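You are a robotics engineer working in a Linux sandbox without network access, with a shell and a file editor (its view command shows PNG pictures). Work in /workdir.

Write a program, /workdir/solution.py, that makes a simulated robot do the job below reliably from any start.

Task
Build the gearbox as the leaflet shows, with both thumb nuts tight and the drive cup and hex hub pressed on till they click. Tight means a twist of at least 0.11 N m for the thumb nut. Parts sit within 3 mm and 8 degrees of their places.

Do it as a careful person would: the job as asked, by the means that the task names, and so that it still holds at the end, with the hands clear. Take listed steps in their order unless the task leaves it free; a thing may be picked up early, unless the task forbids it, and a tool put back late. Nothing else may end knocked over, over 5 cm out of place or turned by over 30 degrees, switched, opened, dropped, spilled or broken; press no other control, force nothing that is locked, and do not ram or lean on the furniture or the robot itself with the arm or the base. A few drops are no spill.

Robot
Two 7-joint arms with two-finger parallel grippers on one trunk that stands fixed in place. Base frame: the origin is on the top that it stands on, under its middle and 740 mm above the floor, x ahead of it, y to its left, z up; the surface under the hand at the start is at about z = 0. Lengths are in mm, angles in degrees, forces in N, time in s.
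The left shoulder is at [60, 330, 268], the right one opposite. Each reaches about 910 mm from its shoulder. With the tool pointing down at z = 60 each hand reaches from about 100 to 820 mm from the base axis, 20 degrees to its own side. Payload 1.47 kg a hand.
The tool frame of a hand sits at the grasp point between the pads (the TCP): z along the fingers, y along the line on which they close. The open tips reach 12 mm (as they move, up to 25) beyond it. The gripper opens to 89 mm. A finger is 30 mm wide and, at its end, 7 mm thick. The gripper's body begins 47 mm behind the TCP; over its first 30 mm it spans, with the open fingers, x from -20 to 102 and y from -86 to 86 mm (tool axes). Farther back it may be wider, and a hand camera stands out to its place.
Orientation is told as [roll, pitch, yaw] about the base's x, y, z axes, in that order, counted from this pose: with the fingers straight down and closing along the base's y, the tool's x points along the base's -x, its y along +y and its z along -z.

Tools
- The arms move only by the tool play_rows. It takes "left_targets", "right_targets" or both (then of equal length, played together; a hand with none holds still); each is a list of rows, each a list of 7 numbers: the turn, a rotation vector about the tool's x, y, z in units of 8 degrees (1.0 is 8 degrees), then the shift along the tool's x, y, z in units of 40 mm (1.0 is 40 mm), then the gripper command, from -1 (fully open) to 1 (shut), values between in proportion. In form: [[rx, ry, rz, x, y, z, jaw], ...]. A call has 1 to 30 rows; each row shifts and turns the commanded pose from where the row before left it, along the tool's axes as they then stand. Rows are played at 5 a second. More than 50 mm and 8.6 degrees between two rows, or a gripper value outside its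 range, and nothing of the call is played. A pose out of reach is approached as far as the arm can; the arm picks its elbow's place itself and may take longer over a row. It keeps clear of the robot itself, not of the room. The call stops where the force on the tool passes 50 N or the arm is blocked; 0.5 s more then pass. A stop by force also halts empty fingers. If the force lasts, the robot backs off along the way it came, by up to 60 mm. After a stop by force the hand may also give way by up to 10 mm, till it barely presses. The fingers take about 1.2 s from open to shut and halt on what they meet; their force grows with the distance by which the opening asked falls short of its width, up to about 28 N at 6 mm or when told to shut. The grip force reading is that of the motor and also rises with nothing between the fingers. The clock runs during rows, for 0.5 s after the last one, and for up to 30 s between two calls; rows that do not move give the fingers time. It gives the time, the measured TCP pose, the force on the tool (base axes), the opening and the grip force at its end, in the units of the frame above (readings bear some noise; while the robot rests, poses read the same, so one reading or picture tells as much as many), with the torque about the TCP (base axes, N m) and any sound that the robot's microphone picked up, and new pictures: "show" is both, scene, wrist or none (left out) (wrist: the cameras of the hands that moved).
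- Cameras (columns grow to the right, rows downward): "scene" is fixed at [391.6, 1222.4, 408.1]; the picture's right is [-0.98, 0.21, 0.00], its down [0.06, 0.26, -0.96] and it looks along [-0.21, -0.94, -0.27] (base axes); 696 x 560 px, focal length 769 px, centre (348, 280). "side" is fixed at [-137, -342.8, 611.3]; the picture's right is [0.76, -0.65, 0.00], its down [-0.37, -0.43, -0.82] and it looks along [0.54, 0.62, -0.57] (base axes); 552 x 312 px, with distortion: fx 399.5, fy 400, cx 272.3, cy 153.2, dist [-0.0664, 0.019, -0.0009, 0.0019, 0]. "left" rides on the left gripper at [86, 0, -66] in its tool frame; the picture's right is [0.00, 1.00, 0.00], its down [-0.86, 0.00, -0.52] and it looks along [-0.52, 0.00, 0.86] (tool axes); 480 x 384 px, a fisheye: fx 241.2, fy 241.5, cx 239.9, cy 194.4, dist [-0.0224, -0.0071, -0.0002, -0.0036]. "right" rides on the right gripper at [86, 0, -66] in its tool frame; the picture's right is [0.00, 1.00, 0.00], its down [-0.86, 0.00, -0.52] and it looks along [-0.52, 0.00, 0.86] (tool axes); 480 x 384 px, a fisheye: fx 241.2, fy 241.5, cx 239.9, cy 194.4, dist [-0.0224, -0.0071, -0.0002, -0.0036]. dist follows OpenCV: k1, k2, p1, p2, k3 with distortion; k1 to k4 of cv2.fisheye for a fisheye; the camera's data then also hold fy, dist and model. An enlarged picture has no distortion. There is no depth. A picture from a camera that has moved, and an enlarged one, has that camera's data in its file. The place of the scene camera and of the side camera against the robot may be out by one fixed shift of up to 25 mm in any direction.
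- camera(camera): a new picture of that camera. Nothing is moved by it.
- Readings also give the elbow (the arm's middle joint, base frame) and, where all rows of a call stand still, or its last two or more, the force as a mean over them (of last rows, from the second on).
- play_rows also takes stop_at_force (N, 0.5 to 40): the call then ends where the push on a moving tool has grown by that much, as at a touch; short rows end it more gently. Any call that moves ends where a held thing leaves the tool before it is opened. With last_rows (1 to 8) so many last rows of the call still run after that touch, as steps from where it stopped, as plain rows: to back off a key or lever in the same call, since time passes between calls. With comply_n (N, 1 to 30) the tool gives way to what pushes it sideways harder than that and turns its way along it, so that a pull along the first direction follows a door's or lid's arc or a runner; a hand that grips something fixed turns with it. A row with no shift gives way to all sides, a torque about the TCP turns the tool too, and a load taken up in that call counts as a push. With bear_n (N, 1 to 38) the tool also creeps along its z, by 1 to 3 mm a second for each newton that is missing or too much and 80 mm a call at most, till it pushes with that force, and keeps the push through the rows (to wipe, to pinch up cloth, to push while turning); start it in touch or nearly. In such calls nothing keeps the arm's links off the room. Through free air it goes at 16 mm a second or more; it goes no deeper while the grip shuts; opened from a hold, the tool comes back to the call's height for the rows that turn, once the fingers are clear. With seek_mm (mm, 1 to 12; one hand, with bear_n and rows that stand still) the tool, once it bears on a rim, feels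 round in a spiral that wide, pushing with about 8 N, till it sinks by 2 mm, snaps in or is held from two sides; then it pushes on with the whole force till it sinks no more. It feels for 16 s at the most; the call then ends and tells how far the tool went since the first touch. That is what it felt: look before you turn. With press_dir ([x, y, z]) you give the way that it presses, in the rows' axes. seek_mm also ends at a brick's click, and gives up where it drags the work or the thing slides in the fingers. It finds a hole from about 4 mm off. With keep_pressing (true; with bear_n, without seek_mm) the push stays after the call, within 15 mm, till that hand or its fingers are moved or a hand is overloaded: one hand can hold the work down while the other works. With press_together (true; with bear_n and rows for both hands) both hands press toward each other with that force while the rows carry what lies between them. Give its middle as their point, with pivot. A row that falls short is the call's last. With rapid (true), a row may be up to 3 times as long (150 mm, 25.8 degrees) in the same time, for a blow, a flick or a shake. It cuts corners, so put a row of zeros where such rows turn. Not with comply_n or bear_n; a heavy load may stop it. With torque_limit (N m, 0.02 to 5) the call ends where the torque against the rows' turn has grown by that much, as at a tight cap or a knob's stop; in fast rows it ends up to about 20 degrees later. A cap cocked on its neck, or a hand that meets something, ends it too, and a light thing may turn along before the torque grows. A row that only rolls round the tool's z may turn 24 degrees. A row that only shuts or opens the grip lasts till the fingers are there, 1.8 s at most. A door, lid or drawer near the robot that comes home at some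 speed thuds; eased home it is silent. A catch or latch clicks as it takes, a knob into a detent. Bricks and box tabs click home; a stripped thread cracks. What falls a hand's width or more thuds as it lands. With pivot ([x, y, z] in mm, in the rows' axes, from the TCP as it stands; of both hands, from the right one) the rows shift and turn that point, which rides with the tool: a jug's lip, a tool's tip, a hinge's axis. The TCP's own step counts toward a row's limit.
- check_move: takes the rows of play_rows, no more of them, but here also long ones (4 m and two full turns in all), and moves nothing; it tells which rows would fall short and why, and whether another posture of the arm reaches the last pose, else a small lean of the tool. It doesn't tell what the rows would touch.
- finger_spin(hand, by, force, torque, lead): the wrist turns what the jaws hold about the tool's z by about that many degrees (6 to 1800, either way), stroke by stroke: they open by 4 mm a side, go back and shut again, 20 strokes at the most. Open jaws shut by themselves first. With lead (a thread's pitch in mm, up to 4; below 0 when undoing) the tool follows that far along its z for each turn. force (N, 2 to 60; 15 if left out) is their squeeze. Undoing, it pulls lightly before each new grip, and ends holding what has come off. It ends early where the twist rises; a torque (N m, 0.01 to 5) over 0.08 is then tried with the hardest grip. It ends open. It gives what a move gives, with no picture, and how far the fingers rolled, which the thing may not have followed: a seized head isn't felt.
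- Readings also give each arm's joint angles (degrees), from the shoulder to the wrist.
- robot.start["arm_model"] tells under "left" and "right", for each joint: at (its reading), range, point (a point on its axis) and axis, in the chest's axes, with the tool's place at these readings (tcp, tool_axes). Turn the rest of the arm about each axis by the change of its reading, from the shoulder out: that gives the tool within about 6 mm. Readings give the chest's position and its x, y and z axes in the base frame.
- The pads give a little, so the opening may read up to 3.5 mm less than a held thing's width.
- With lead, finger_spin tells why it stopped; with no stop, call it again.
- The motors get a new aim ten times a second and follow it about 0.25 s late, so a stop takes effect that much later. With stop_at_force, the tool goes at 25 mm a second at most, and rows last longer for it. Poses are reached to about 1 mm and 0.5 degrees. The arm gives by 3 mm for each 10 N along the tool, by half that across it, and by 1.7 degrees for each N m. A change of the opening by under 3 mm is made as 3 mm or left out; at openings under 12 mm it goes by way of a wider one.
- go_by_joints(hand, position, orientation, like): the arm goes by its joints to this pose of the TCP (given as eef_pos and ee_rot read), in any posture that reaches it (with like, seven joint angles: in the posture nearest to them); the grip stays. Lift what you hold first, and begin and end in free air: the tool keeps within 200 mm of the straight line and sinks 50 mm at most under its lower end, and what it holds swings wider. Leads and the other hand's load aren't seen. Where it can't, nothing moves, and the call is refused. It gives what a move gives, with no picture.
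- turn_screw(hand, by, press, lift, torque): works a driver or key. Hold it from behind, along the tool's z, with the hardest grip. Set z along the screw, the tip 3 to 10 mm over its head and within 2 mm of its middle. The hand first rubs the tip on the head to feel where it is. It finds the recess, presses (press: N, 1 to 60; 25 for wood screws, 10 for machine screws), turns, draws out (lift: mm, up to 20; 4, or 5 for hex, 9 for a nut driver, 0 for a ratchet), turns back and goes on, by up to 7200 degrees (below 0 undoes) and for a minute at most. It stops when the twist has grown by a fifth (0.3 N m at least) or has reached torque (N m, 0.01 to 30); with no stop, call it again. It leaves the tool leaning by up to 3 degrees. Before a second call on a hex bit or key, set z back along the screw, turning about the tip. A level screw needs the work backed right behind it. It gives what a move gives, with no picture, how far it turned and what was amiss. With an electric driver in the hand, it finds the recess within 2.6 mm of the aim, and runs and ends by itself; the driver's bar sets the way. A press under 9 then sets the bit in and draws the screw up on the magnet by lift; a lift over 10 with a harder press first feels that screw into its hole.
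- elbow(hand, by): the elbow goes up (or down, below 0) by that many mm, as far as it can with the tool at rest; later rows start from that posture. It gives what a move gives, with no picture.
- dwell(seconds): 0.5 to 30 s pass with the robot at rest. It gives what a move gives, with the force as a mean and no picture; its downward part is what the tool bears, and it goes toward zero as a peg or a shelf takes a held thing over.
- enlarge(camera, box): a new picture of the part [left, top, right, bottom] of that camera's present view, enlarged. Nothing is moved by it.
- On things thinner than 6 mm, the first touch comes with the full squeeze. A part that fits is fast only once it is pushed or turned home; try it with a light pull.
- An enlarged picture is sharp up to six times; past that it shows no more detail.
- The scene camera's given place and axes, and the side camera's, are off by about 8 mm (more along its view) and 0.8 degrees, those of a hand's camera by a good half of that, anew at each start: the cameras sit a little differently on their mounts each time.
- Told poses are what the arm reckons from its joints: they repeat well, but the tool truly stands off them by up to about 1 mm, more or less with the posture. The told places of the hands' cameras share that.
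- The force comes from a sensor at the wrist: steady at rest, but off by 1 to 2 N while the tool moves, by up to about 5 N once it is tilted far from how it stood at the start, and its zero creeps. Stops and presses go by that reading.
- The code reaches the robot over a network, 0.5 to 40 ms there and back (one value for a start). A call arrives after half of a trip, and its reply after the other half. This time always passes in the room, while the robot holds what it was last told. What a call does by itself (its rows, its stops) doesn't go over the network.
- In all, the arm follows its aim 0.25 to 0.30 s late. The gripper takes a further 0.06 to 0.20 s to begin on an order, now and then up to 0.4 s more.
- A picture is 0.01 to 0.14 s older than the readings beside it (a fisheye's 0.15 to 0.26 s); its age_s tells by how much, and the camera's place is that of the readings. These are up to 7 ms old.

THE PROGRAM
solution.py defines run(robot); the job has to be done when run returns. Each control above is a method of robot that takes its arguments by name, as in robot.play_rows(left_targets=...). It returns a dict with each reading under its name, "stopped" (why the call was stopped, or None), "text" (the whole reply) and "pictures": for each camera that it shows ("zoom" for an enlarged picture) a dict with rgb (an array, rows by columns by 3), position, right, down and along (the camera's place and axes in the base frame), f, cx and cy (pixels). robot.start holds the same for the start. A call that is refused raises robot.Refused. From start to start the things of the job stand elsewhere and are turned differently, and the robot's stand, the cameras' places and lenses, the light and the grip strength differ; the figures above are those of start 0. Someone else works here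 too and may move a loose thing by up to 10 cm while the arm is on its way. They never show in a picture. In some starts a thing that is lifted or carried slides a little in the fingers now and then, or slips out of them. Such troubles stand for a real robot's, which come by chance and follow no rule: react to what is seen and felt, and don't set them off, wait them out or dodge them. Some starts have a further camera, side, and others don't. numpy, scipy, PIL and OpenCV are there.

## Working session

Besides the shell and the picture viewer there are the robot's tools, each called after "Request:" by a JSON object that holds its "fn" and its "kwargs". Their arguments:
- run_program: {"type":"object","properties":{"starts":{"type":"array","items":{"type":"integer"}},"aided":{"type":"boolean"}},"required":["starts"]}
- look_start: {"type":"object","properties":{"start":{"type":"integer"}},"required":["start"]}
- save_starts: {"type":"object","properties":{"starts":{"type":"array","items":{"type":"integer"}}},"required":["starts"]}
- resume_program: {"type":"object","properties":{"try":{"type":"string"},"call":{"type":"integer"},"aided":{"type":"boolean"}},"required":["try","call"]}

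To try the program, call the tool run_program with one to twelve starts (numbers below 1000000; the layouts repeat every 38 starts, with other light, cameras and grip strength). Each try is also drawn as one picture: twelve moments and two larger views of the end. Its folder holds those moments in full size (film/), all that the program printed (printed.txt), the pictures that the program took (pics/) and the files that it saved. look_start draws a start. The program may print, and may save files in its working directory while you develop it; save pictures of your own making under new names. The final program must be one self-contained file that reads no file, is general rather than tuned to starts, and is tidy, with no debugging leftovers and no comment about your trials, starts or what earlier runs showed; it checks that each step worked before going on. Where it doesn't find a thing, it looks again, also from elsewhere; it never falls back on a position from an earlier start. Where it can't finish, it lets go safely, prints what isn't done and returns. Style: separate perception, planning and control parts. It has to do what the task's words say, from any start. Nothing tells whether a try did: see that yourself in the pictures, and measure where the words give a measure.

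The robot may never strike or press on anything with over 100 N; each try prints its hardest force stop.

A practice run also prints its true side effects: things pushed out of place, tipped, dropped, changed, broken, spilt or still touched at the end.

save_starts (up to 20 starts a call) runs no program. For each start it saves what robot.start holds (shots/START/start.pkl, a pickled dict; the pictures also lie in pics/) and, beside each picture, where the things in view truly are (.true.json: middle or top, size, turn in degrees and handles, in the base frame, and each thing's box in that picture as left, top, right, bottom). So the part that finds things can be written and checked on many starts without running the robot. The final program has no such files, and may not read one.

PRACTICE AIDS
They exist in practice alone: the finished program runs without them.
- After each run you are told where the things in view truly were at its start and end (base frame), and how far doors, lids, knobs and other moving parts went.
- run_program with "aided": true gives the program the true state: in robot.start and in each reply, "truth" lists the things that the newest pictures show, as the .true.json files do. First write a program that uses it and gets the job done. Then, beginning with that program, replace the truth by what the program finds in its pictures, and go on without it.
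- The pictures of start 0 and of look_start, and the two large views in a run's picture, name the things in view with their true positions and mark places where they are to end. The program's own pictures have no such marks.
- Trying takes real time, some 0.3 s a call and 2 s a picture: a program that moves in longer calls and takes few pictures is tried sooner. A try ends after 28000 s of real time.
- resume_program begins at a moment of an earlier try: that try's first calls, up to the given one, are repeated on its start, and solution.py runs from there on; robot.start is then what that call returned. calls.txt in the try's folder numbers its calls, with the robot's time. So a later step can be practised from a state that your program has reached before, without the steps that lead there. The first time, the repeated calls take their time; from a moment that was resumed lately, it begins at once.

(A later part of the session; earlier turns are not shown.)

```bash
cd /workdir; cat > /tmp/tab.py <<'E'
import json,pickle,glob
for s in range(38):
    st=pickle.load(open(f'shots/{s}/start.pkl','rb'))
    T=json.load(open(f'shots/{s}/pics/000_scene.true.json'))['things']
    print('---',s,'L',st['left_eef_pos'],st['left_ee_rot'],'R',st['right_eef_pos'],st['right_ee_rot'],'scene',st['pictures']['scene']['position'],list(st['pictures']), st['chest position'])
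    out=[]
    nb=0
    for t in T:
        if t['name']=='skate bearing':
            nb+=1
            if nb>1: continue
        out.append(f"{t['name'].replace('gearbox ','')}({t['centre'][0]:.0f},{t['centre'][1]:.0f},{t['centre'][2]:.0f};y{t['yaw']:.0f},t{t['tilt']})")
    print('   ',nb,' '.join(out))
E
python3 /tmp/tab.py
```

```text
--- 0 L [68.3, 730.2, 247.9] [-0.1, 0.0, 0.0] R [461.7, 28.7, 277.1] [0.1, -0.1, -0.1] scene [ 391.6 1222.4  408.1] ['scene', 'right', 'left', 'side'] [0.1, 0.0, 267.8]
    6 base(304,238,27;y-77,t0) skate bearing(199,475,17;y-66,t0) input gear(224,185,28;y62,t0) cluster gear(390,162,21;y3,t0) output gear(406,245,28;y-132,t0) cover(400,378,16;y10,t0) thumb nut(558,-24,7;y44,t0) thumb nut(117,134,7;y76,t0) drive cup(172,337,8;y-54,t90) hex hub(449,100,8;y61,t88) bump stop(250,765,7;y-90,t0)
--- 1 L [480.3, 414.3, 237.1] [-0.2, 0.0, 0.1] R [504.4, 24.0, 308.4] [0.0, 0.0, 0.0] scene [128.9 858.9 508.7] ['scene', 'right', 'left', 'side'] [0.1, -0.1, 268.0]
    6 base(295,129,27;y-151,t0) skate bearing(357,352,17;y-85,t0) input gear(416,188,28;y-123,t0) cluster gear(189,-16,20;y-85,t27) output gear(223,-211,28;y-154,t0) cover(241,396,16;y6,t0) thumb nut(324,-124,7;y99,t0) thumb nut(482,251,7;y-23,t0) drive cup(456,-47,8;y5,t90) hex hub(404,10,8;y51,t88) leaflet(630,94,133;y-89,t0)
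--- 2 L [388.8, -48.2, 283.8] [0.0, 0.0, 0.0] R [445.0, -460.9, 247.2] [0.0, 0.0, 0.0] scene [428.4 906.6 352.6] ['scene', 'right', 'left', 'side'] [-0.0, 0.1, 268.1]
    6 base(245,-178,27;y10,t0) skate bearing(250,100,17;y-107,t0) input gear(424,-233,28;y73,t0) cluster gear(347,-322,21;y-75,t0) output gear(257,-439,28;y-58,t0) cover(418,-75,16;y61,t0) thumb nut(351,-191,7;y116,t0) thumb nut(58,-203,7;y-35,t0) drive cup(422,-332,8;y79,t90) hex hub(319,-498,8;y-85,t88) leaflet(596,-270,133;y-90,t0)
--- 3 L [423.8, 278.4, 277.5] [0.0, 0.0, 0.0] R [446.2, -123.0, 250.0] [0.0, 0.0, 0.0] scene [-92.1   5.4 748.7] ['scene', 'right', 'left', 'side'] [-0.1, -0.2, 268.2]
    6 base(271,96,27;y-115,t0) skate bearing(120,249,17;y-89,t0) input gear(81,38,28;y-112,t0) cluster gear(12,149,21;y-88,t0) output gear(309,-275,28;y113,t0) cover(335,297,16;y-84,t0) thumb nut(323,-191,7;y-80,t0) thumb nut(347,-21,7;y28,t0) drive cup(33,-139,8;y-94,t90) hex hub(298,-142,8;y-156,t88) leaflet(529,34,133;y-91,t0)
--- 4 L [455.4, 82.6, 260.6] [0.0, 0.0, 0.0] R [485.0, -361.4, 294.3] [0.0, 0.0, 0.0] scene [540.  732.2 354.6] ['scene', 'right', 'left', 'side'] [-0.1, 0.1, 268.1]
    6 base(414,-74,27;y31,t0) skate bearing(123,179,17;y-78,t0) input gear(264,131,28;y-58,t0) cluster gear(298,-143,20;y-53,t26) output gear(167,-250,28;y-137,t0) cover(440,206,16;y84,t0) thumb nut(387,-168,7;y-45,t0) thumb nut(410,-260,7;y60,t0) drive cup(81,-64,8;y-131,t90) hex hub(369,22,8;y-3,t88) leaflet(622,-10,133;y-89,t0)
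--- 5 L [458.4, -64.0, 216.2] [0.1, 0.0, 0.0] R [337.2, -438.0, 248.5] [0.0, 0.0, 0.0] scene [130.4 523.  438.6] ['scene', 'right', 'left', 'side'] [-0.1, -0.2, 267.9]
    6 base(383,-478,27;y-107,t0) skate bearing(211,82,17;y-115,t0) input gear(148,-399,28;y12,t0) cluster gear(390,-180,21;y-96,t0) output gear(221,-151,28;y-91,t0) cover(380,-80,16;y-162,t0) thumb nut(332,-347,7;y-133,t0) thumb nut(168,-92,7;y127,t0) drive cup(486,-287,8;y176,t90) hex hub(465,-223,8;y132,t88) leaflet(619,-220,133;y-90,t0)
--- 6 L [388.8, 37.7, 329.1] [0.0, 0.5, 0.0] R [439.8, -442.0, 244.7] [0.0, -0.1, 0.0] scene [100.9 569.8 482.6] ['scene', 'right', 'left', 'side'] [0.0, 0.1, 268.0]
    6 base(320,-197,27;y-88,t0) skate bearing(318,75,17;y-91,t0) input gear(454,-303,28;y177,t0) cluster gear(401,-308,21;y-101,t0) output gear(440,-231,28;y94,t0) cover(446,87,16;y-93,t0) thumb nut(366,-432,7;y-24,t0) thumb nut(416,-147,7;y-158,t0) drive cup(249,-233,8;y107,t90) hex hub(132,-192,8;y173,t88) gear rack(245,-355,6;y-90,t0)
--- 7 L [462.5, -29.2, 282.1] [-0.1, -0.1, 0.0] R [391.6, -507.5, 283.3] [0.0, 0.0, 0.0] scene [402.1 401.5 499.6] ['scene', 'right', 'left', 'side'] [-0.1, -0.1, 268.0]
    6 base(356,-307,27;y104,t0) skate bearing(142,-40,17;y-73,t0) input gear(328,-425,28;y-98,t0) cluster gear(361,-565,21;y35,t0) output gear(173,-286,28;y143,t0) cover(407,-141,16;y-88,t0) thumb nut(154,-443,7;y-107,t0) thumb nut(229,-235,7;y-4,t0) drive cup(277,-230,8;y147,t90) hex hub(138,-587,8;y-120,t88) gear rack(245,-455,6;y-90,t0)
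--- 8 L [460.7, 37.7, 268.7] [0.0, 0.1, 0.0] R [433.6, -293.9, 240.1] [-0.1, 0.1, -0.1] scene [323.8 770.6 376. ] ['scene', 'right', 'left', 'side'] [-0.1, 0.0, 268.1]
    6 base(411,-67,27;y-17,t0) skate bearing(167,177,17;y-100,t0) input gear(226,-140,28;y-180,t0) cluster gear(339,-331,21;y93,t0) output gear(150,-242,28;y87,t0) cover(316,232,16;y115,t0) thumb nut(472,45,7;y-73,t0) thumb nut(468,-282,7;y-168,t0) drive cup(277,-100,8;y-14,t90) hex hub(412,-177,8;y136,t88) leaflet(612,-103,133;y-89,t0)
--- 9 L [463.1, 4.7, 345.5] [0.0, -0.1, 0.0] R [462.2, -389.2, 275.8] [0.0, 0.0, 0.0] scene [388.2 591.3 488.5] ['scene', 'right', 'left', 'side'] [0.1, -0.1, 267.9]
    6 base(222,-91,27;y-171,t0) skate bearing(301,124,17;y-73,t0) input gear(325,-223,28;y-73,t0) cluster gear(478,-115,21;y-44,t0) output gear(389,-299,28;y9,t0) cover(176,76,16;y126,t0) thumb nut(328,-327,7;y175,t0) thumb nut(174,-298,7;y23,t0) drive cup(380,-44,8;y-11,t90) hex hub(367,-92,8;y14,t88) leaflet(630,-69,133;y-90,t0)
--- 10 L [349.1, 478.1, 266.7] [0.0, 0.0, 0.0] R [458.8, 61.4, 236.9] [0.0, 0.0, 0.0] scene [165.7 909.3 369.2] ['scene', 'right', 'left', 'side'] [-0.2, 0.0, 267.9]
    6 base(364,148,27;y144,t0) skate bearing(174,329,17;y-87,t0) input gear(182,110,28;y-48,t0) cluster gear(127,-15,21;y-176,t0) output gear(233,165,28;y84,t0) cover(315,328,16;y114,t0) thumb nut(162,169,7;y146,t0) thumb nut(346,-74,7;y23,t0) drive cup(123,-145,8;y130,t90) hex hub(247,-239,8;y-19,t88) leaflet(569,30,133;y-90,t0)
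--- 11 L [388.4, -49.3, 335.5] [0.0, 0.0, 0.0] R [429.7, -474.9, 237.8] [0.2, 0.1, 0.0] scene [633.4 824.6 584.4] ['scene', 'right', 'left', 'side'] [-0.0, 0.0, 268.1]
    6 base(328,-246,27;y-175,t0) skate bearing(234,-41,17;y-114,t0) input gear(334,-129,28;y149,t0) cluster gear(312,-370,21;y0,t0) output gear(398,-386,28;y-137,t0) cover(500,-41,16;y-50,t0) thumb nut(368,-518,7;y58,t0) thumb nut(207,-285,7;y-20,t0) drive cup(402,-178,8;y-160,t90) hex hub(130,-537,8;y-170,t88) leaflet(598,-404,133;y-97,t0)
--- 12 L [462.1, 20.6, 323.3] [0.0, -0.1, 0.2] R [428.8, -476.3, 250.9] [0.0, -0.1, -0.1] scene [565.7 513.2 420.6] ['scene', 'right', 'left', 'side'] [-0.2, -0.0, 268.0]
    6 base(120,36,27;y84,t0) skate bearing(234,62,17;y-90,t0) input gear(205,-180,28;y139,t0) cluster gear(351,-72,21;y-170,t0) output gear(414,-355,28;y-72,t0) cover(439,-62,16;y99,t0) thumb nut(262,-175,7;y-171,t0) thumb nut(422,-442,7;y-92,t0) drive cup(110,-414,8;y17,t90) hex hub(278,-508,8;y-154,t88) gear rack(245,-355,6;y-90,t0)
--- 13 L [68.3, 730.6, 309.9] [0.0, 0.0, 0.0] R [461.9, 22.8, 334.5] [0.0, 0.0, 0.0] scene [  58.7 1195.2  406. ] ['scene', 'right', 'left', 'side'] [0.0, 0.0, 268.1]
    6 base(267,343,27;y-80,t0) skate bearing(152,543,17;y-63,t0) input gear(486,206,28;y-19,t0) cluster gear(360,174,21;y-169,t0) output gear(436,336,28;y-179,t0) cover(406,573,16;y94,t0) thumb nut(417,43,7;y149,t0) thumb nut(458,111,7;y105,t0) drive cup(378,231,8;y-173,t90) hex hub(121,168,8;y-64,t88) short spring(265,780,9;y-90,t0)
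--- 14 L [387.4, -55.5, 285.9] [0.0, 0.0, -0.1] R [423.4, -481.1, 264.9] [-0.1, 0.0, -0.1] scene [-599.6  555.9  359.1] ['scene', 'right', 'left', 'side'] [-0.0, 0.0, 267.9]
    6 base(300,-243,27;y-98,t0) skate bearing(231,-21,17;y-71,t0) input gear(409,-434,28;y-162,t0) cluster gear(396,-518,21;y17,t0) output gear(209,-192,28;y-31,t0) cover(420,-34,16;y58,t0) thumb nut(402,-308,7;y39,t0) thumb nut(480,-248,7;y43,t0) drive cup(384,-185,8;y-145,t90) hex hub(441,-361,8;y12,t88) leaflet(622,-368,133;y-88,t0)
--- 15 L [385.2, 72.5, 288.6] [0.0, 0.0, 0.1] R [398.2, -336.3, 267.5] [-0.3, 0.1, 0.0] scene [546.7 750.9 332.4] ['scene', 'right', 'left', 'side'] [-0.1, -0.1, 268.0]
    6 base(360,-82,27;y-174,t0) skate bearing(190,159,17;y-59,t0) input gear(389,-233,28;y64,t0) cluster gear(152,-122,21;y-87,t0) output gear(329,-339,28;y-135,t0) cover(460,232,16;y-9,t0) thumb nut(387,-287,7;y92,t0) thumb nut(463,-184,7;y7,t0) drive cup(203,-39,8;y36,t90) hex hub(231,-91,8;y-72,t88) gear rack(245,-255,6;y-90,t0)
--- 16 L [68.0, 730.1, 253.8] [0.0, 0.0, -0.1] R [388.4, 52.3, 303.8] [0.0, 0.0, 0.0] scene [728.8 980.2 478.1] ['scene', 'right', 'left', 'side'] [-0.0, 0.1, 268.1]
    6 base(322,470,27;y90,t0) skate bearing(162,555,17;y-90,t0) input gear(403,124,28;y39,t0) cluster gear(237,365,21;y-84,t0) output gear(63,180,28;y-105,t0) cover(378,300,16;y75,t0) thumb nut(455,56,7;y128,t0) thumb nut(274,277,7;y-11,t0) drive cup(139,404,8;y-145,t90) hex hub(406,32,8;y-67,t88) short spring(265,780,9;y-90,t0)
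--- 17 L [459.6, -53.2, 216.9] [0.0, 0.0, 0.0] R [321.8, -468.4, 260.8] [0.0, 0.0, 0.0] scene [375.6 482.3 390.2] ['scene', 'right', 'left', 'side'] [-0.1, -0.1, 268.0]
    6 base(405,-338,27;y53,t0) skate bearing(112,-98,17;y-77,t0) input gear(254,-304,28;y176,t0) cluster gear(371,-463,21;y79,t0) output gear(104,-519,28;y2,t0) cover(387,-152,16;y60,t0) thumb nut(190,-353,7;y140,t0) thumb nut(190,-242,7;y142,t0) drive cup(324,-542,8;y-3,t90) hex hub(496,-501,8;y-55,t88) gear rack(245,-455,6;y-90,t0)
--- 18 L [68.2, 730.2, 341.7] [0.0, 0.0, 0.0] R [460.6, 43.6, 265.2] [0.0, 0.0, 0.0] scene [ -32.5 1196.4  346.9] ['scene', 'right', 'left', 'side'] [0.0, -0.1, 268.0]
    6 base(329,325,27;y178,t0) skate bearing(209,570,17;y-112,t0) input gear(481,174,28;y144,t0) cluster gear(131,227,21;y68,t0) output gear(357,208,28;y177,t0) cover(433,530,16;y-12,t0) thumb nut(336,137,7;y-68,t0) thumb nut(367,262,7;y61,t0) drive cup(263,261,8;y-177,t90) hex hub(198,270,8;y98,t88) leaflet(622,230,133;y-88,t0)
--- 19 L [456.8, 73.6, 249.5] [0.0, 0.0, 0.0] R [411.4, -340.2, 262.4] [0.0, 0.0, 0.0] scene [167.2 756.6 481.1] ['scene', 'right', 'left', 'side'] [0.0, -0.0, 268.2]
    6 base(385,-103,27;y76,t0) skate bearing(197,93,17;y-83,t0) input gear(109,-248,28;y138,t0) cluster gear(317,-222,21;y-173,t0) output gear(252,-60,28;y-140,t0) cover(357,233,16;y-168,t0) thumb nut(432,-212,7;y133,t0) thumb nut(465,-316,7;y-18,t0) drive cup(374,-242,8;y-33,t90) hex hub(311,43,8;y-138,t88) leaflet(595,-185,133;y-88,t0)
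--- 20 L [474.9, 335.4, 261.7] [0.0, 0.0, 0.0] R [483.2, -91.0, 293.9] [0.0, 0.0, 0.0] scene [467.8 801.6 354.9] ['scene', 'right', 'left', 'side'] [-0.2, -0.0, 268.1]
    6 base(336,351,27;y-3,t0) skate bearing(254,181,17;y-85,t0) input gear(455,-86,28;y90,t0) cluster gear(208,-313,21;y-141,t0) output gear(426,-223,28;y147,t0) cover(422,222,16;y-13,t0) thumb nut(324,-60,7;y-43,t0) thumb nut(442,3,7;y-168,t0) drive cup(371,-53,8;y-161,t90) hex hub(80,-63,8;y96,t88) leaflet(624,32,133;y-88,t0)
--- 21 L [454.0, -90.4, 296.3] [0.0, -0.1, 0.1] R [395.1, -515.0, 238.6] [0.1, 0.1, 0.0] scene [199.8 483.9 424.5] ['scene', 'right', 'left', 'side'] [-0.3, 0.0, 268.2]
    6 base(423,-292,27;y-136,t0) skate bearing(205,-7,17;y-101,t0) input gear(437,-397,28;y104,t0) cluster gear(265,-273,21;y-132,t0) output gear(434,-506,28;y13,t0) cover(418,-70,16;y8,t0) thumb nut(162,-295,7;y18,t0) thumb nut(219,-587,7;y9,t0) drive cup(227,-150,8;y108,t90) hex hub(340,-174,8;y-133,t88) gear rack(245,-455,6;y-90,t0)
--- 22 L [68.2, 730.5, 245.7] [0.0, 0.0, 0.0] R [387.0, 60.2, 310.8] [0.0, 0.0, 0.0] scene [-325.7  917.2  465.9] ['scene', 'right', 'left', 'side'] [0.1, 0.1, 268.0]
    6 base(180,398,27;y-94,t0) skate bearing(271,503,17;y-103,t0) input gear(246,-94,28;y-119,t0) cluster gear(460,126,21;y28,t0) output gear(414,209,28;y61,t0) cover(309,287,16;y70,t0) thumb nut(445,286,7;y65,t0) thumb nut(96,150,7;y118,t0) drive cup(331,105,8;y-172,t90) hex hub(463,38,8;y50,t88) bump stop(250,765,7;y-90,t0)
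--- 23 L [447.0, 467.3, 276.5] [0.0, 0.0, 0.0] R [463.2, 2.0, 312.9] [0.0, -0.1, 0.0] scene [-81.3 941.4 315.6] ['scene', 'right', 'left', 'side'] [-0.1, -0.0, 268.1]
    6 base(417,337,27;y-94,t0) skate bearing(189,333,17;y-64,t0) input gear(267,205,28;y2,t0) cluster gear(203,80,21;y87,t0) output gear(459,182,28;y-150,t0) cover(223,441,16;y174,t0) thumb nut(407,-46,7;y-7,t0) thumb nut(328,44,7;y-136,t0) drive cup(476,-4,8;y32,t90) hex hub(314,131,8;y125,t88) rod end(360,580,27;y-90,t0)
--- 24 L [67.6, 730.4, 321.8] [0.1, 0.0, 0.1] R [384.6, 73.8, 303.6] [0.0, -0.1, 0.0] scene [ 241.1  266.7 1053.7] ['scene', 'right', 'left', 'side'] [-0.0, 0.0, 267.9]
    6 base(368,247,27;y157,t0) skate bearing(165,561,17;y-90,t0) input gear(127,136,28;y141,t0) cluster gear(250,329,21;y77,t0) output gear(145,36,28;y65,t0) cover(398,543,16;y-98,t0) thumb nut(354,333,7;y82,t0) thumb nut(342,152,7;y19,t0) drive cup(391,64,8;y-173,t90) hex hub(321,401,8;y46,t88) gear rack(245,145,6;y-90,t0)
--- 25 L [411.0, 212.8, 260.0] [0.1, 0.0, 0.0] R [372.4, -120.6, 339.4] [-0.1, 0.0, 0.0] scene [104.4 820.7 393.8] ['scene', 'right', 'left', 'side'] [0.1, -0.0, 267.9]
    6 base(188,37,27;y-91,t0) skate bearing(207,273,17;y-83,t0) input gear(437,-182,28;y38,t0) cluster gear(381,-123,21;y163,t0) output gear(496,-214,28;y-84,t0) cover(400,257,16;y-106,t0) thumb nut(445,51,7;y-9,t0) thumb nut(448,-111,7;y78,t0) drive cup(402,34,8;y5,t90) hex hub(338,-2,8;y173,t88) leaflet(601,55,133;y-96,t0)
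--- 26 L [457.4, -68.7, 216.1] [0.0, 0.0, 0.0] R [416.3, -486.8, 257.8] [0.0, 0.0, 0.0] scene [-505.7  496.2  587.7] ['scene', 'right', 'left', 'side'] [-0.0, 0.1, 267.9]
    6 base(375,-255,27;y31,t0) skate bearing(260,-19,17;y-92,t0) input gear(372,-378,28;y141,t0) cluster gear(124,-500,21;y155,t0) output gear(338,-478,28;y6,t0) cover(461,-51,16;y169,t0) thumb nut(366,-140,7;y-162,t0) thumb nut(390,-433,7;y-175,t0) drive cup(417,-379,8;y-46,t90) hex hub(83,-421,8;y175,t88) bearing rack(280,-62,9;y-92,t0)
--- 27 L [389.8, -37.5, 302.4] [0.0, 0.0, 0.0] R [345.5, -416.0, 334.8] [-0.1, 0.0, 0.0] scene [137.6 537.7 460.5] ['scene', 'right', 'left', 'side'] [-0.1, -0.1, 268.0]
    6 base(237,-240,27;y20,t0) skate bearing(249,-10,17;y-109,t0) input gear(351,-360,28;y144,t0) cluster gear(109,-155,21;y-37,t0) output gear(199,-578,28;y159,t0) cover(451,-22,16;y-150,t0) thumb nut(393,-294,7;y20,t0) thumb nut(229,-331,7;y79,t0) drive cup(385,-128,8;y-117,t90) hex hub(157,-372,8;y-14,t88) bearing rack(256,-57,9;y-109,t0)
--- 28 L [424.5, 466.9, 341.8] [0.0, 0.0, 0.0] R [389.3, 39.7, 300.7] [0.0, 0.0, 0.0] scene [ -8.3 890.8 385.2] ['scene', 'right', 'left', 'side'] [-0.1, 0.0, 268.0]
    6 base(381,146,27;y-31,t0) skate bearing(244,394,17;y-107,t0) input gear(184,86,28;y-72,t0) cluster gear(427,31,21;y23,t0) output gear(396,-53,28;y-75,t0) cover(416,289,16;y165,t0) thumb nut(451,-62,7;y9,t0) thumb nut(179,153,7;y122,t0) drive cup(334,8,8;y53,t90) hex hub(365,-170,8;y-23,t88) leaflet(623,90,133;y-92,t0)
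--- 29 L [68.6, 730.5, 260.3] [0.0, 0.0, 0.0] R [462.8, 9.5, 293.4] [0.0, 0.0, 0.0] scene [  26.8 1155.2  302. ] ['scene', 'right', 'left', 'side'] [-0.0, -0.0, 268.0]
    6 base(237,365,27;y-133,t0) skate bearing(148,569,17;y-83,t0) input gear(313,-39,28;y-177,t0) cluster gear(363,412,21;y56,t0) output gear(225,67,28;y39,t0) cover(318,537,16;y159,t0) thumb nut(426,446,7;y-23,t0) thumb nut(372,91,7;y-81,t0) drive cup(484,356,8;y-142,t90) hex hub(411,247,8;y159,t88) short spring(265,780,9;y-90,t0)
--- 30 L [438.1, 244.4, 324.1] [0.0, 0.0, 0.0] R [448.5, -114.6, 270.3] [0.0, 0.0, 0.0] scene [734.2 577.6 451.1] ['scene', 'right', 'left', 'side'] [0.0, -0.0, 267.9]
    6 base(434,123,27;y157,t0) skate bearing(132,212,17;y-61,t0) input gear(333,-212,28;y-62,t0) cluster gear(398,-103,21;y-143,t0) output gear(305,-336,28;y-83,t0) cover(290,311,16;y-3,t0) thumb nut(281,-274,7;y-95,t0) thumb nut(317,-50,7;y65,t0) drive cup(308,93,8;y122,t90) hex hub(476,-228,8;y-132,t88) leaflet(630,-12,133;y-91,t0)
--- 31 L [68.2, 730.6, 291.7] [0.1, -0.1, 0.1] R [461.6, 34.5, 252.8] [0.0, 0.0, -0.1] scene [ -10.7 1457.   566. ] ['scene', 'right', 'left', 'side'] [-0.1, 0.1, 267.9]
    6 base(315,358,27;y-101,t0) skate bearing(174,554,17;y-117,t0) input gear(310,216,28;y100,t0) cluster gear(154,262,21;y-56,t0) output gear(394,232,28;y55,t0) cover(332,592,16;y-71,t0) thumb nut(365,151,7;y-58,t0) thumb nut(314,-10,7;y-100,t0) drive cup(105,157,8;y-155,t90) hex hub(429,346,8;y-88,t88) leaflet(622,287,133;y-92,t0)
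--- 32 L [439.2, 303.6, 249.4] [0.0, 0.0, 0.0] R [388.3, -49.7, 332.0] [0.0, 0.0, 0.0] scene [623.8 740.7 464.1] ['scene', 'right', 'left', 'side'] [-0.1, 0.0, 267.8]
    6 base(318,202,27;y-138,t0) skate bearing(159,221,17;y-126,t0) input gear(385,-234,28;y-47,t0) cluster gear(410,-114,21;y-57,t0) output gear(323,-247,28;y112,t0) cover(347,362,16;y-170,t0) thumb nut(84,-248,7;y53,t0) thumb nut(306,-11,7;y135,t0) drive cup(375,58,8;y166,t90) hex hub(451,-46,8;y110,t88) rod end(360,480,27;y-90,t0)
--- 33 L [68.5, 730.3, 344.5] [0.0, 0.0, 0.0] R [457.3, 70.0, 263.7] [0.0, 0.0, 0.0] scene [ -38.1 1151.   329.4] ['scene', 'right', 'left', 'side'] [-0.1, 0.1, 268.1]
    6 base(345,292,27;y-107,t0) skate bearing(240,496,17;y-95,t0) input gear(448,-69,28;y-136,t0) cluster gear(148,175,21;y139,t0) output gear(169,266,28;y-139,t0) cover(494,457,16;y50,t0) thumb nut(262,247,7;y142,t0) thumb nut(86,107,7;y163,t0) drive cup(342,-4,8;y44,t90) hex hub(314,118,8;y-15,t88) leaflet(618,147,133;y-92,t0)
--- 34 L [452.7, -92.2, 293.0] [0.0, 0.0, -0.1] R [299.5, -461.8, 271.0] [0.0, 0.0, 0.0] scene [163.8 465.1 333.8] ['scene', 'right', 'left', 'side'] [0.2, 0.1, 268.0]
    6 base(429,-236,27;y-22,t0) skate bearing(246,-111,17;y-83,t0) input gear(382,-545,28;y-58,t0) cluster gear(321,-330,21;y-96,t0) output gear(390,-372,28;y-125,t0) cover(421,-88,16;y-86,t0) thumb nut(321,-269,7;y33,t0) thumb nut(226,-252,7;y67,t0) drive cup(210,-583,8;y-79,t90) hex hub(377,-474,8;y-83,t88) gear rack(245,-455,6;y-90,t0)
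--- 35 L [412.4, 209.8, 301.1] [-0.1, 0.0, 0.0] R [370.8, -126.2, 330.4] [0.0, 0.0, 0.0] scene [100.5 729.8 442.2] ['scene', 'right', 'left', 'side'] [0.1, 0.1, 268.0]
    6 base(372,-67,27;y62,t0) skate bearing(162,244,17;y-75,t0) input gear(287,-209,28;y-148,t0) cluster gear(176,-138,20;y57,t27) output gear(396,-248,28;y-114,t0) cover(307,230,16;y85,t0) thumb nut(242,-48,7;y151,t0) thumb nut(286,12,7;y69,t0) drive cup(462,-122,8;y10,t90) hex hub(162,28,8;y70,t88) leaflet(597,1,133;y-88,t0)
--- 36 L [390.0, -37.9, 292.4] [-0.1, 0.0, 0.1] R [345.5, -407.1, 331.3] [0.0, 0.0, 0.1] scene [221.8 597.7 405.3] ['scene', 'right', 'left', 'side'] [-0.1, -0.1, 267.8]
    6 base(214,-54,27;y-156,t0) skate bearing(197,140,17;y-74,t0) input gear(308,-277,28;y35,t0) cluster gear(84,-206,21;y-20,t0) output gear(268,-451,28;y109,t0) cover(392,-152,16;y47,t0) thumb nut(389,-438,7;y25,t0) thumb nut(341,-333,7;y-172,t0) drive cup(298,-371,8;y37,t90) hex hub(326,36,8;y17,t88) leaflet(579,-162,133;y-90,t0)
--- 37 L [423.1, 188.6, 247.2] [0.1, 0.1, 0.0] R [376.1, -108.6, 296.6] [0.0, 0.0, 0.0] scene [616.1 616.3 422.4] ['scene', 'right', 'left', 'side'] [-0.2, 0.1, 267.9]
    6 base(160,-49,27;y-172,t0) skate bearing(172,242,17;y-98,t0) input gear(160,63,28;y11,t0) cluster gear(383,-243,21;y12,t0) output gear(292,-210,28;y-103,t0) cover(338,190,16;y-8,t0) thumb nut(94,168,7;y-47,t0) thumb nut(309,72,7;y-91,t0) drive cup(266,0,8;y-9,t90) hex hub(408,12,8;y-145,t88) leaflet(554,-81,133;y-89,t0)
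```

```bash
cd /workdir; cat > solution.py <<'E'
import numpy as np
from PIL import Image
def run(robot):
    r=robot.enlarge(camera="side", box=[275,20,460,200])
    print(r['text'])
    for k,p in r['pictures'].items(): print(k,{a:(b if a!='rgb' else b.shape) for a,b in p.items()})
    for box in ([275,20,370,110],[330,30,425,120],[370,50,460,140],[275,90,370,180],[340,110,440,205]):
        r=robot.enlarge(camera="side", box=box)
    for box in ([230,160,350,280],[330,160,450,280],[230,250,350,370],[330,250,480,384],[320,0,440,120]):
        r=robot.enlarge(camera="right", box=box)
        for k,p in r['pictures'].items(): print(k,{a:(b if a!='rgb' else b.shape) for a,b in p.items()})
    for box in ([110,300,230,440],[210,300,330,400],[270,370,400,470]):
        r=robot.enlarge(camera="scene", box=box)
    print(r['text'])
    print([m for m in dir(robot)])
E
```

```text
(no output)
```

Request:
{"fn": "run_program", "kwargs": {"starts": [0]}}

```text
start 0: the program ran to its end; ended at 0 s after 14 calls; force stops 0; side effects: none; picture: runs/003_start0/film.png
truly, at the start (base frame, mm): gearbox base middle [304.0, 238.0, 27.0], turned -77.0 degrees; skate bearing middle [199.0, 475.0, 17.0], turned -66.0 degrees; skate bearing middle [216.0, 437.0, 17.0], turned -66.0 degrees; skate bearing middle [233.0, 398.0, 17.0], turned -66.0 degrees; skate bearing middle [237.0, 492.0, 17.0], turned -66.0 degrees; skate bearing middle [254.0, 454.0, 17.0], turned -66.0 degrees; skate bearing middle [271.0, 415.0, 17.0], turned -66.0 degrees; input gear middle [224.0, 185.0, 28.0], turned 62.0 degrees; cluster gear middle [390.0, 162.0, 21.0], turned 3.0 degrees; output gear middle [406.0, 245.0, 28.0], turned -132.0 degrees; gearbox cover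 middle [400.0, 378.0, 16.0], turned 10.0 degrees; thumb nut middle [558.0, -24.0, 7.0], turned 44.0 degrees; thumb nut middle [117.0, 134.0, 7.0], turned 76.0 degrees; drive cup middle [172.0, 337.0, 8.0], turned -54.0 degrees; hex hub middle [449.0, 100.0, 8.0], turned 61.0 degrees; bump stop middle [250.0, 765.0, 7.0], turned -90.0 degrees
truly, at the end (base frame, mm): gearbox base middle [304.0, 238.0, 27.0], turned -77.0 degrees; skate bearing middle [199.0, 475.0, 17.0], turned -66.0 degrees; skate bearing middle [216.0, 437.0, 17.0], turned -66.0 degrees; skate bearing middle [233.0, 398.0, 17.0], turned -66.0 degrees; skate bearing middle [237.0, 492.0, 17.0], turned -66.0 degrees; skate bearing middle [254.0, 454.0, 17.0], turned -66.0 degrees; skate bearing middle [271.0, 415.0, 17.0], turned -66.0 degrees; input gear middle [224.0, 185.0, 28.0], turned 62.0 degrees; cluster gear middle [390.0, 162.0, 21.0], turned 3.0 degrees; output gear middle [406.0, 245.0, 28.0], turned -132.0 degrees; gearbox cover middle [400.0, 378.0, 16.0], turned 10.0 degrees; thumb nut middle [558.0, -24.0, 7.0], turned 44.0 degrees; thumb nut middle [117.0, 134.0, 7.0], turned 76.0 degrees; drive cup middle [172.0, 337.0, 8.0], turned -54.0 degrees; hex hub middle [449.0, 100.0, 8.0], turned 61.0 degrees; bump stop middle [250.0, 765.0, 7.0], turned -90.0 degrees
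1.72 times; it has an f, cx and cy of its own
zoom {'position': array([-137. , -342.8,  611.3]), 'right': array([ 0.7564, -0.6541,  0.    ]), 'down': array([-0.3703, -0.4283, -0.8243]), 'along': array([ 0.5392,  0.6235, -0.5662]), 'f': 687.3, 'cx': 109.4, 'cy': 232.8, 'age_s': 0.061, 'rgb': (315, 552, 3)}
zoom {'position': array([375.3,  28.4, 342.7]), 'right': array([ 2.7e-03,  1.0e+00, -2.0e-04]), 'down': array([ 0.8546, -0.0022,  0.5193]), 'along': array([ 0.5193, -0.0016, -0.8546]), 'f': 851.0, 'cx': 36.4, 'cy': 133.8, 'age_s': 0.188, 'rgb': (480, 480, 3)}
zoom {'position': array([375.3,  28.4, 342.7]), 'right': array([ 2.7e-03,  1.0e+00, -2.0e-04]), 'down': array([ 0.8546, -0.0022,  0.5193]), 'along': array([ 0.5193, -0.0016, -0.8546]), 'f': 502.1, 'cx': -198.7, 'cy': 153.3, 'age_s': 0.198, 'rgb': (480, 480, 3)}
zoom {'position': array([375.3,  28.4, 342.7]), 'right': array([ 2.7e-03,  1.0e+00, -2.0e-04]), 'down': array([ 0.8546, -0.0022,  0.5194]), 'along': array([ 0.5194, -0.0016, -0.8546]), 'f': 610.0, 'cx': 59.8, 'cy': -143.6, 'age_s': 0.185, 'rgb': (480, 480, 3)}
zoom {'position': array([375.3,  28.4, 342.7]), 'right': array([ 2.7e-03,  1.0e+00, -2.0e-04]), 'down': array([ 0.8546, -0.0022,  0.5194]), 'along': array([ 0.5194, -0.0016, -0.8546]), 'f': 253.0, 'cx': -62.8, 'cy': -62.8, 'age_s': 0.195, 'rgb': (480, 480, 3)}
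zoom {'position': array([375.3,  28.4, 342.7]), 'right': array([ 2.8e-03,  1.0e+00, -2.0e-04]), 'down': array([ 0.8546, -0.0023,  0.5194]), 'along': array([ 0.5194, -0.0016, -0.8546]), 'f': 264.9, 'cx': -88.4, 'cy': 568.0, 'age_s': 0.182, 'rgb': (480, 480, 3)}
5.35 times; it has an f, cx and cy of its own
['Refused', '__class__', '__delattr__', '__dict__', '__dir__', '__doc__', '__eq__', '__firstlineno__', '__format__', '__ge__', '__getattr__', '__getattribute__', '__getstate__', '__gt__', '__hash__', '__init__', '__init_subclass__', '__le__', '__lt__', '__module__', '__ne__', '__new__', '__reduce__', '__reduce_ex__', '__repr__', '__setattr__', '__sizeof__', '__static_attributes__', '__str__', '__subclasshook__', '__weakref__', '_answer', '_n', 'start']
```

```bash
cd /workdir; ls -R runs/003_start0; cat runs/003_start0/calls.txt | head -30
```

```text
runs/003_start0:
calls.txt
film
film.png
pics
printed.txt
solution.py

runs/003_start0/film:
00_0s.png
01_0s.png
02_0s.png
03_0s.png
04_0s.png
05_0s.png
06_0s.png
07_0s.png
08_0s.png
09_0s.png
10_0s.png
11_0s.png

runs/003_start0/pics:
000_left.json
000_left.png
000_right.json
000_right.png
000_scene.json
000_scene.png
000_side.json
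000_side.png
001_zoom.json
001_zoom.png
002_zoom.json
002_zoom.png
003_zoom.json
003_zoom.png
004_zoom.json
004_zoom.png
005_zoom.json
005_zoom.png
006_zoom.json
006_zoom.png
007_zoom.json
007_zoom.png
008_zoom.json
008_zoom.png
009_zoom.json
009_zoom.png
010_zoom.json
010_zoom.png
011_zoom.json
011_zoom.png
012_zoom.json
012_zoom.png
013_zoom.json
013_zoom.png
014_zoom.json
014_zoom.png
1 0.0 s enlarge
2 0.1 s enlarge
3 0.1 s enlarge
4 0.1 s enlarge
5 0.1 s enlarge
6 0.1 s enlarge
7 0.1 s enlarge
8 0.1 s enlarge
9 0.2 s enlarge
10 0.2 s enlarge
11 0.2 s enlarge
12 0.2 s enlarge
13 0.2 s enlarge
14 0.2 s enlarge
```

```bash
cd /workdir; mkdir -p tools v; cat > tools/mont.py <<'E'
import sys
from PIL import Image, ImageDraw
def mont(files,out,cols=3,size=None,label=True):
    ims=[Image.open(f).convert('RGB') for f in files]
    if size: ims=[i.resize((size,int(i.height*size/i.width)),Image.LANCZOS) for i in ims]
    w=max(i.width for i in ims);h=max(i.height for i in ims)
    rows=(len(ims)+cols-1)//cols
    M=Image.new('RGB',(w*cols,h*rows))
    d=ImageDraw.Draw(M)
    for k,i in enumerate(ims):
        M.paste(i,((k%cols)*w,(k//cols)*h))
        if label: d.text(((k%cols)*w+3,(k//cols)*h+3),files[k].split('/')[-1][:-4] if 'shots' not in files[k] else files[k].split('/')[1],fill=(255,255,0))
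    M.save(out)
if __name__=='__main__':
    out=sys.argv[1];cols=int(sys.argv[2]);size=int(sys.argv[3]) or None
    mont(sys.argv[4:],out,cols,size)
E
python3 tools/mont.py v/a.png 2 0 runs/003_start0/pics/00[1-6]_zoom.png; python3 tools/mont.py v/b.png 3 0 runs/003_start0/pics/00[7-9]_zoom.png runs/003_start0/pics/01[01]_zoom.png;  python3 tools/mont.py v/c.png 2 0 runs/003_start0/pics/01[2-4]_zoom.png
```

```text
(no output)
```

View /workdir/v/a.png

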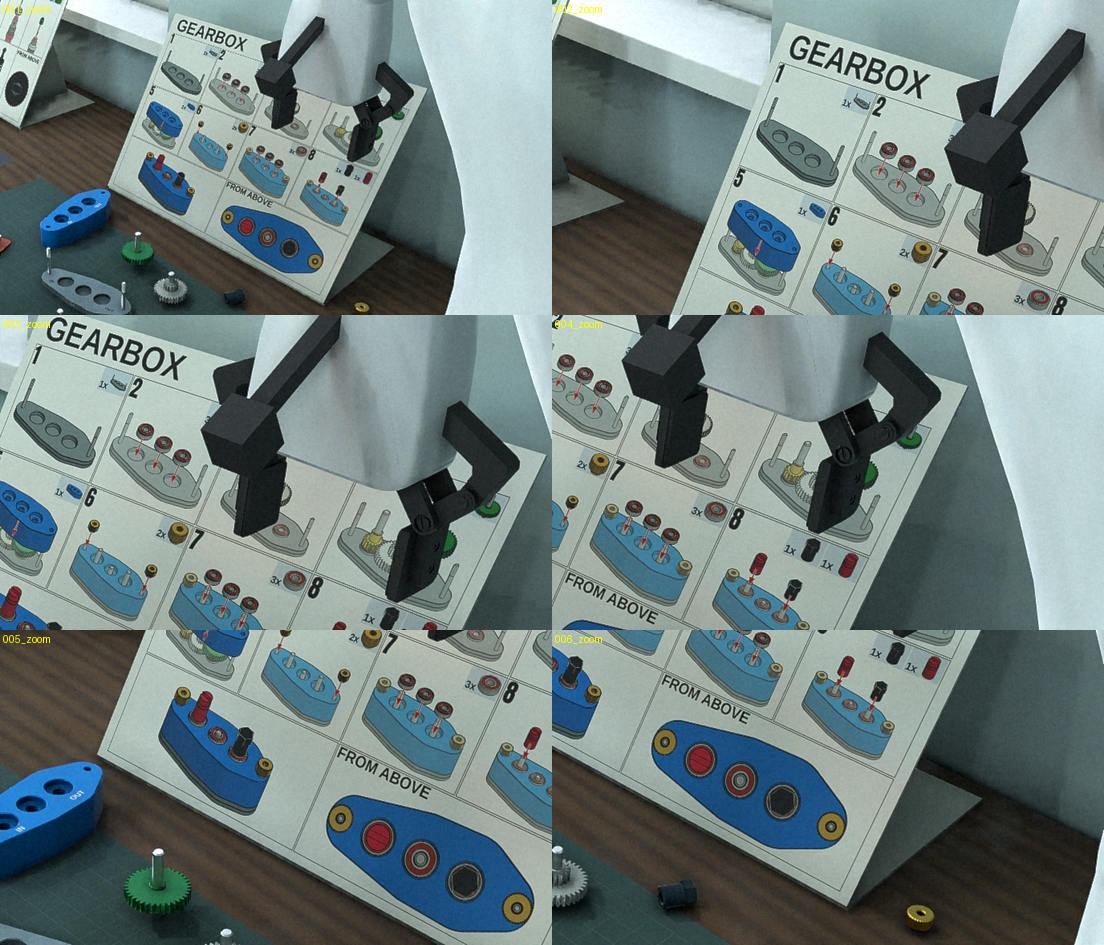

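View /workdir/v/b.png

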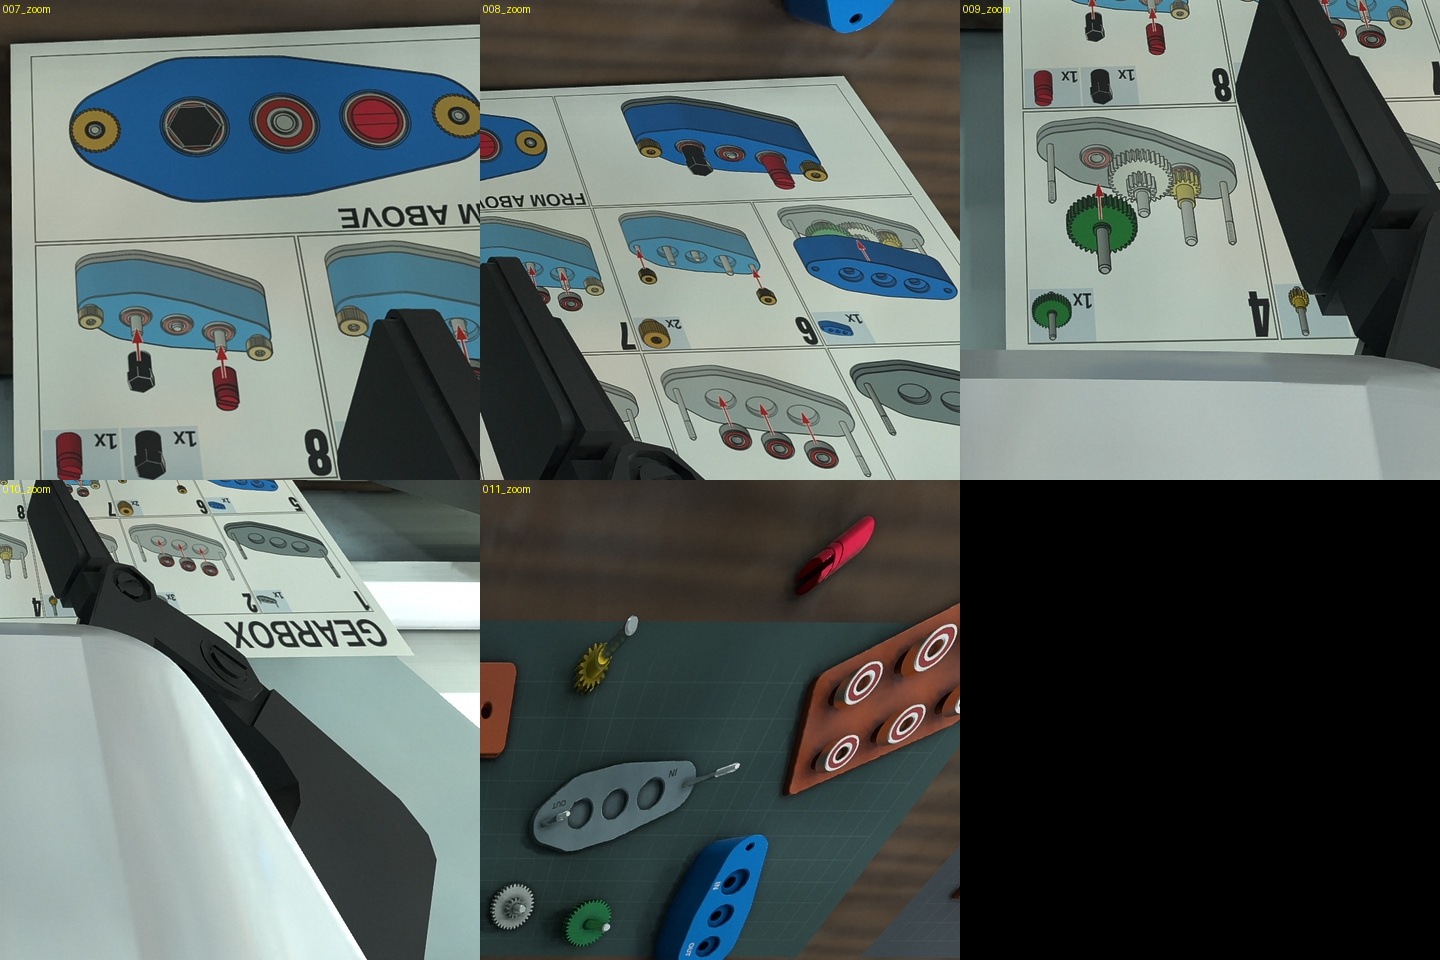

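View /workdir/v/c.png

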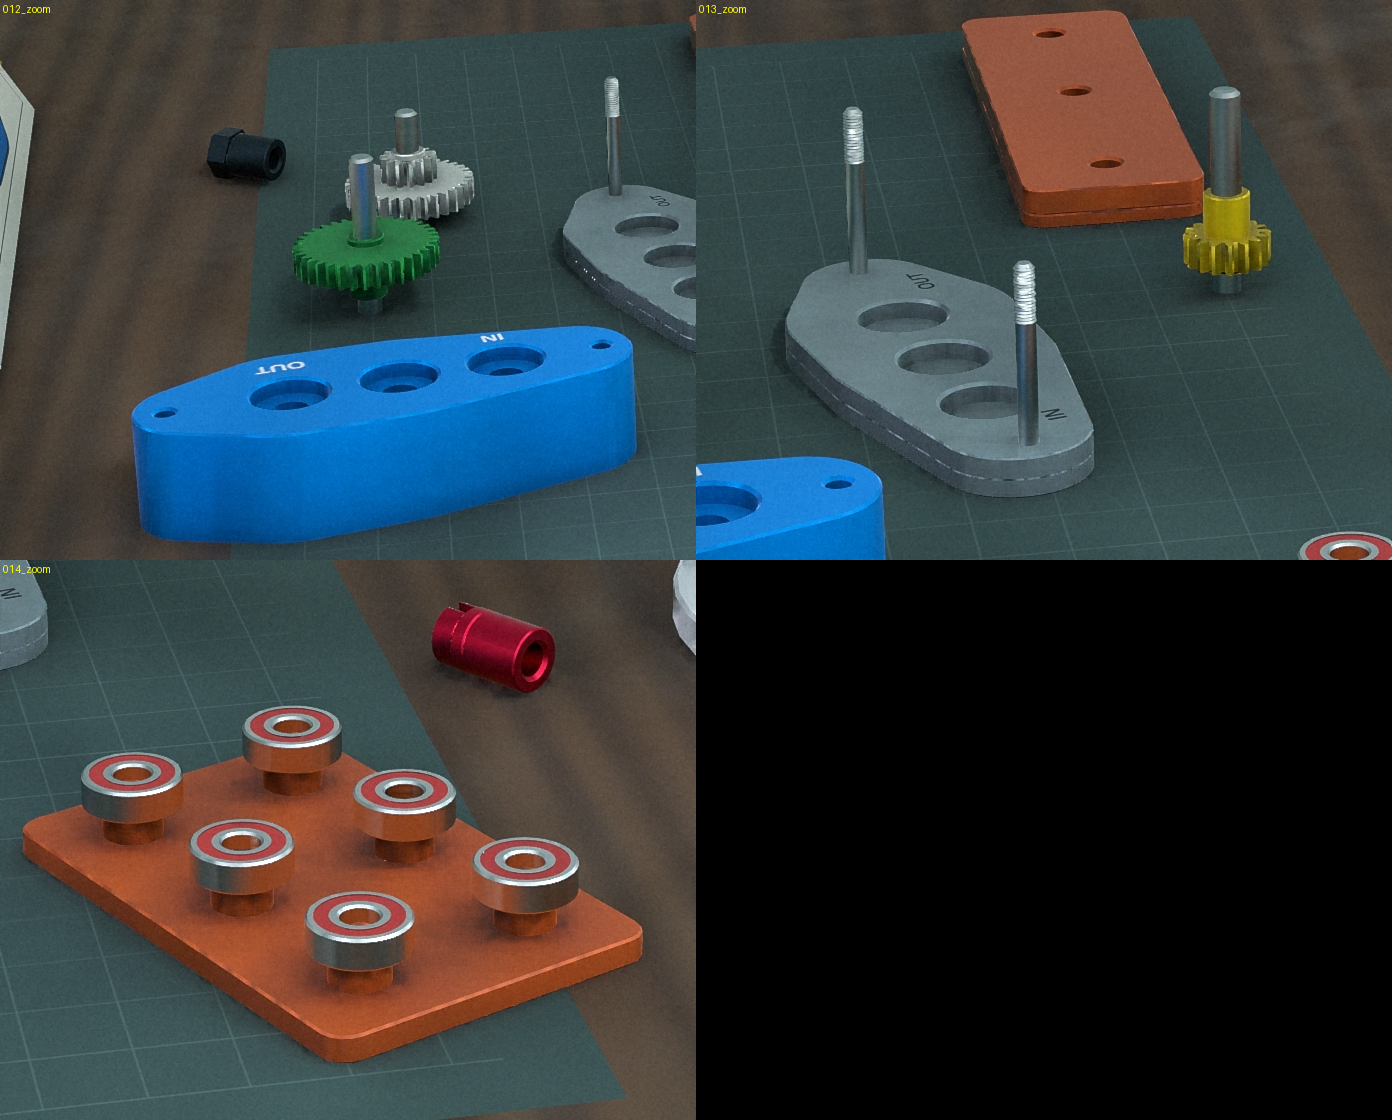

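```bash
cd /workdir; python3 tools/mont.py v/a.png 4 480 $(for s in 1 2 3 4 5 6 7 8 9 10 11 12; do echo shots/$s/pics/000_scene.png; done); python3 tools/mont.py v/b.png 4 480 $(for s in 1 2 3 4 5 6 7 8 9 10 11 12 13 14 15 16; do echo shots/$s/pics/000_side.png; done)
```

```text
(no output)
```

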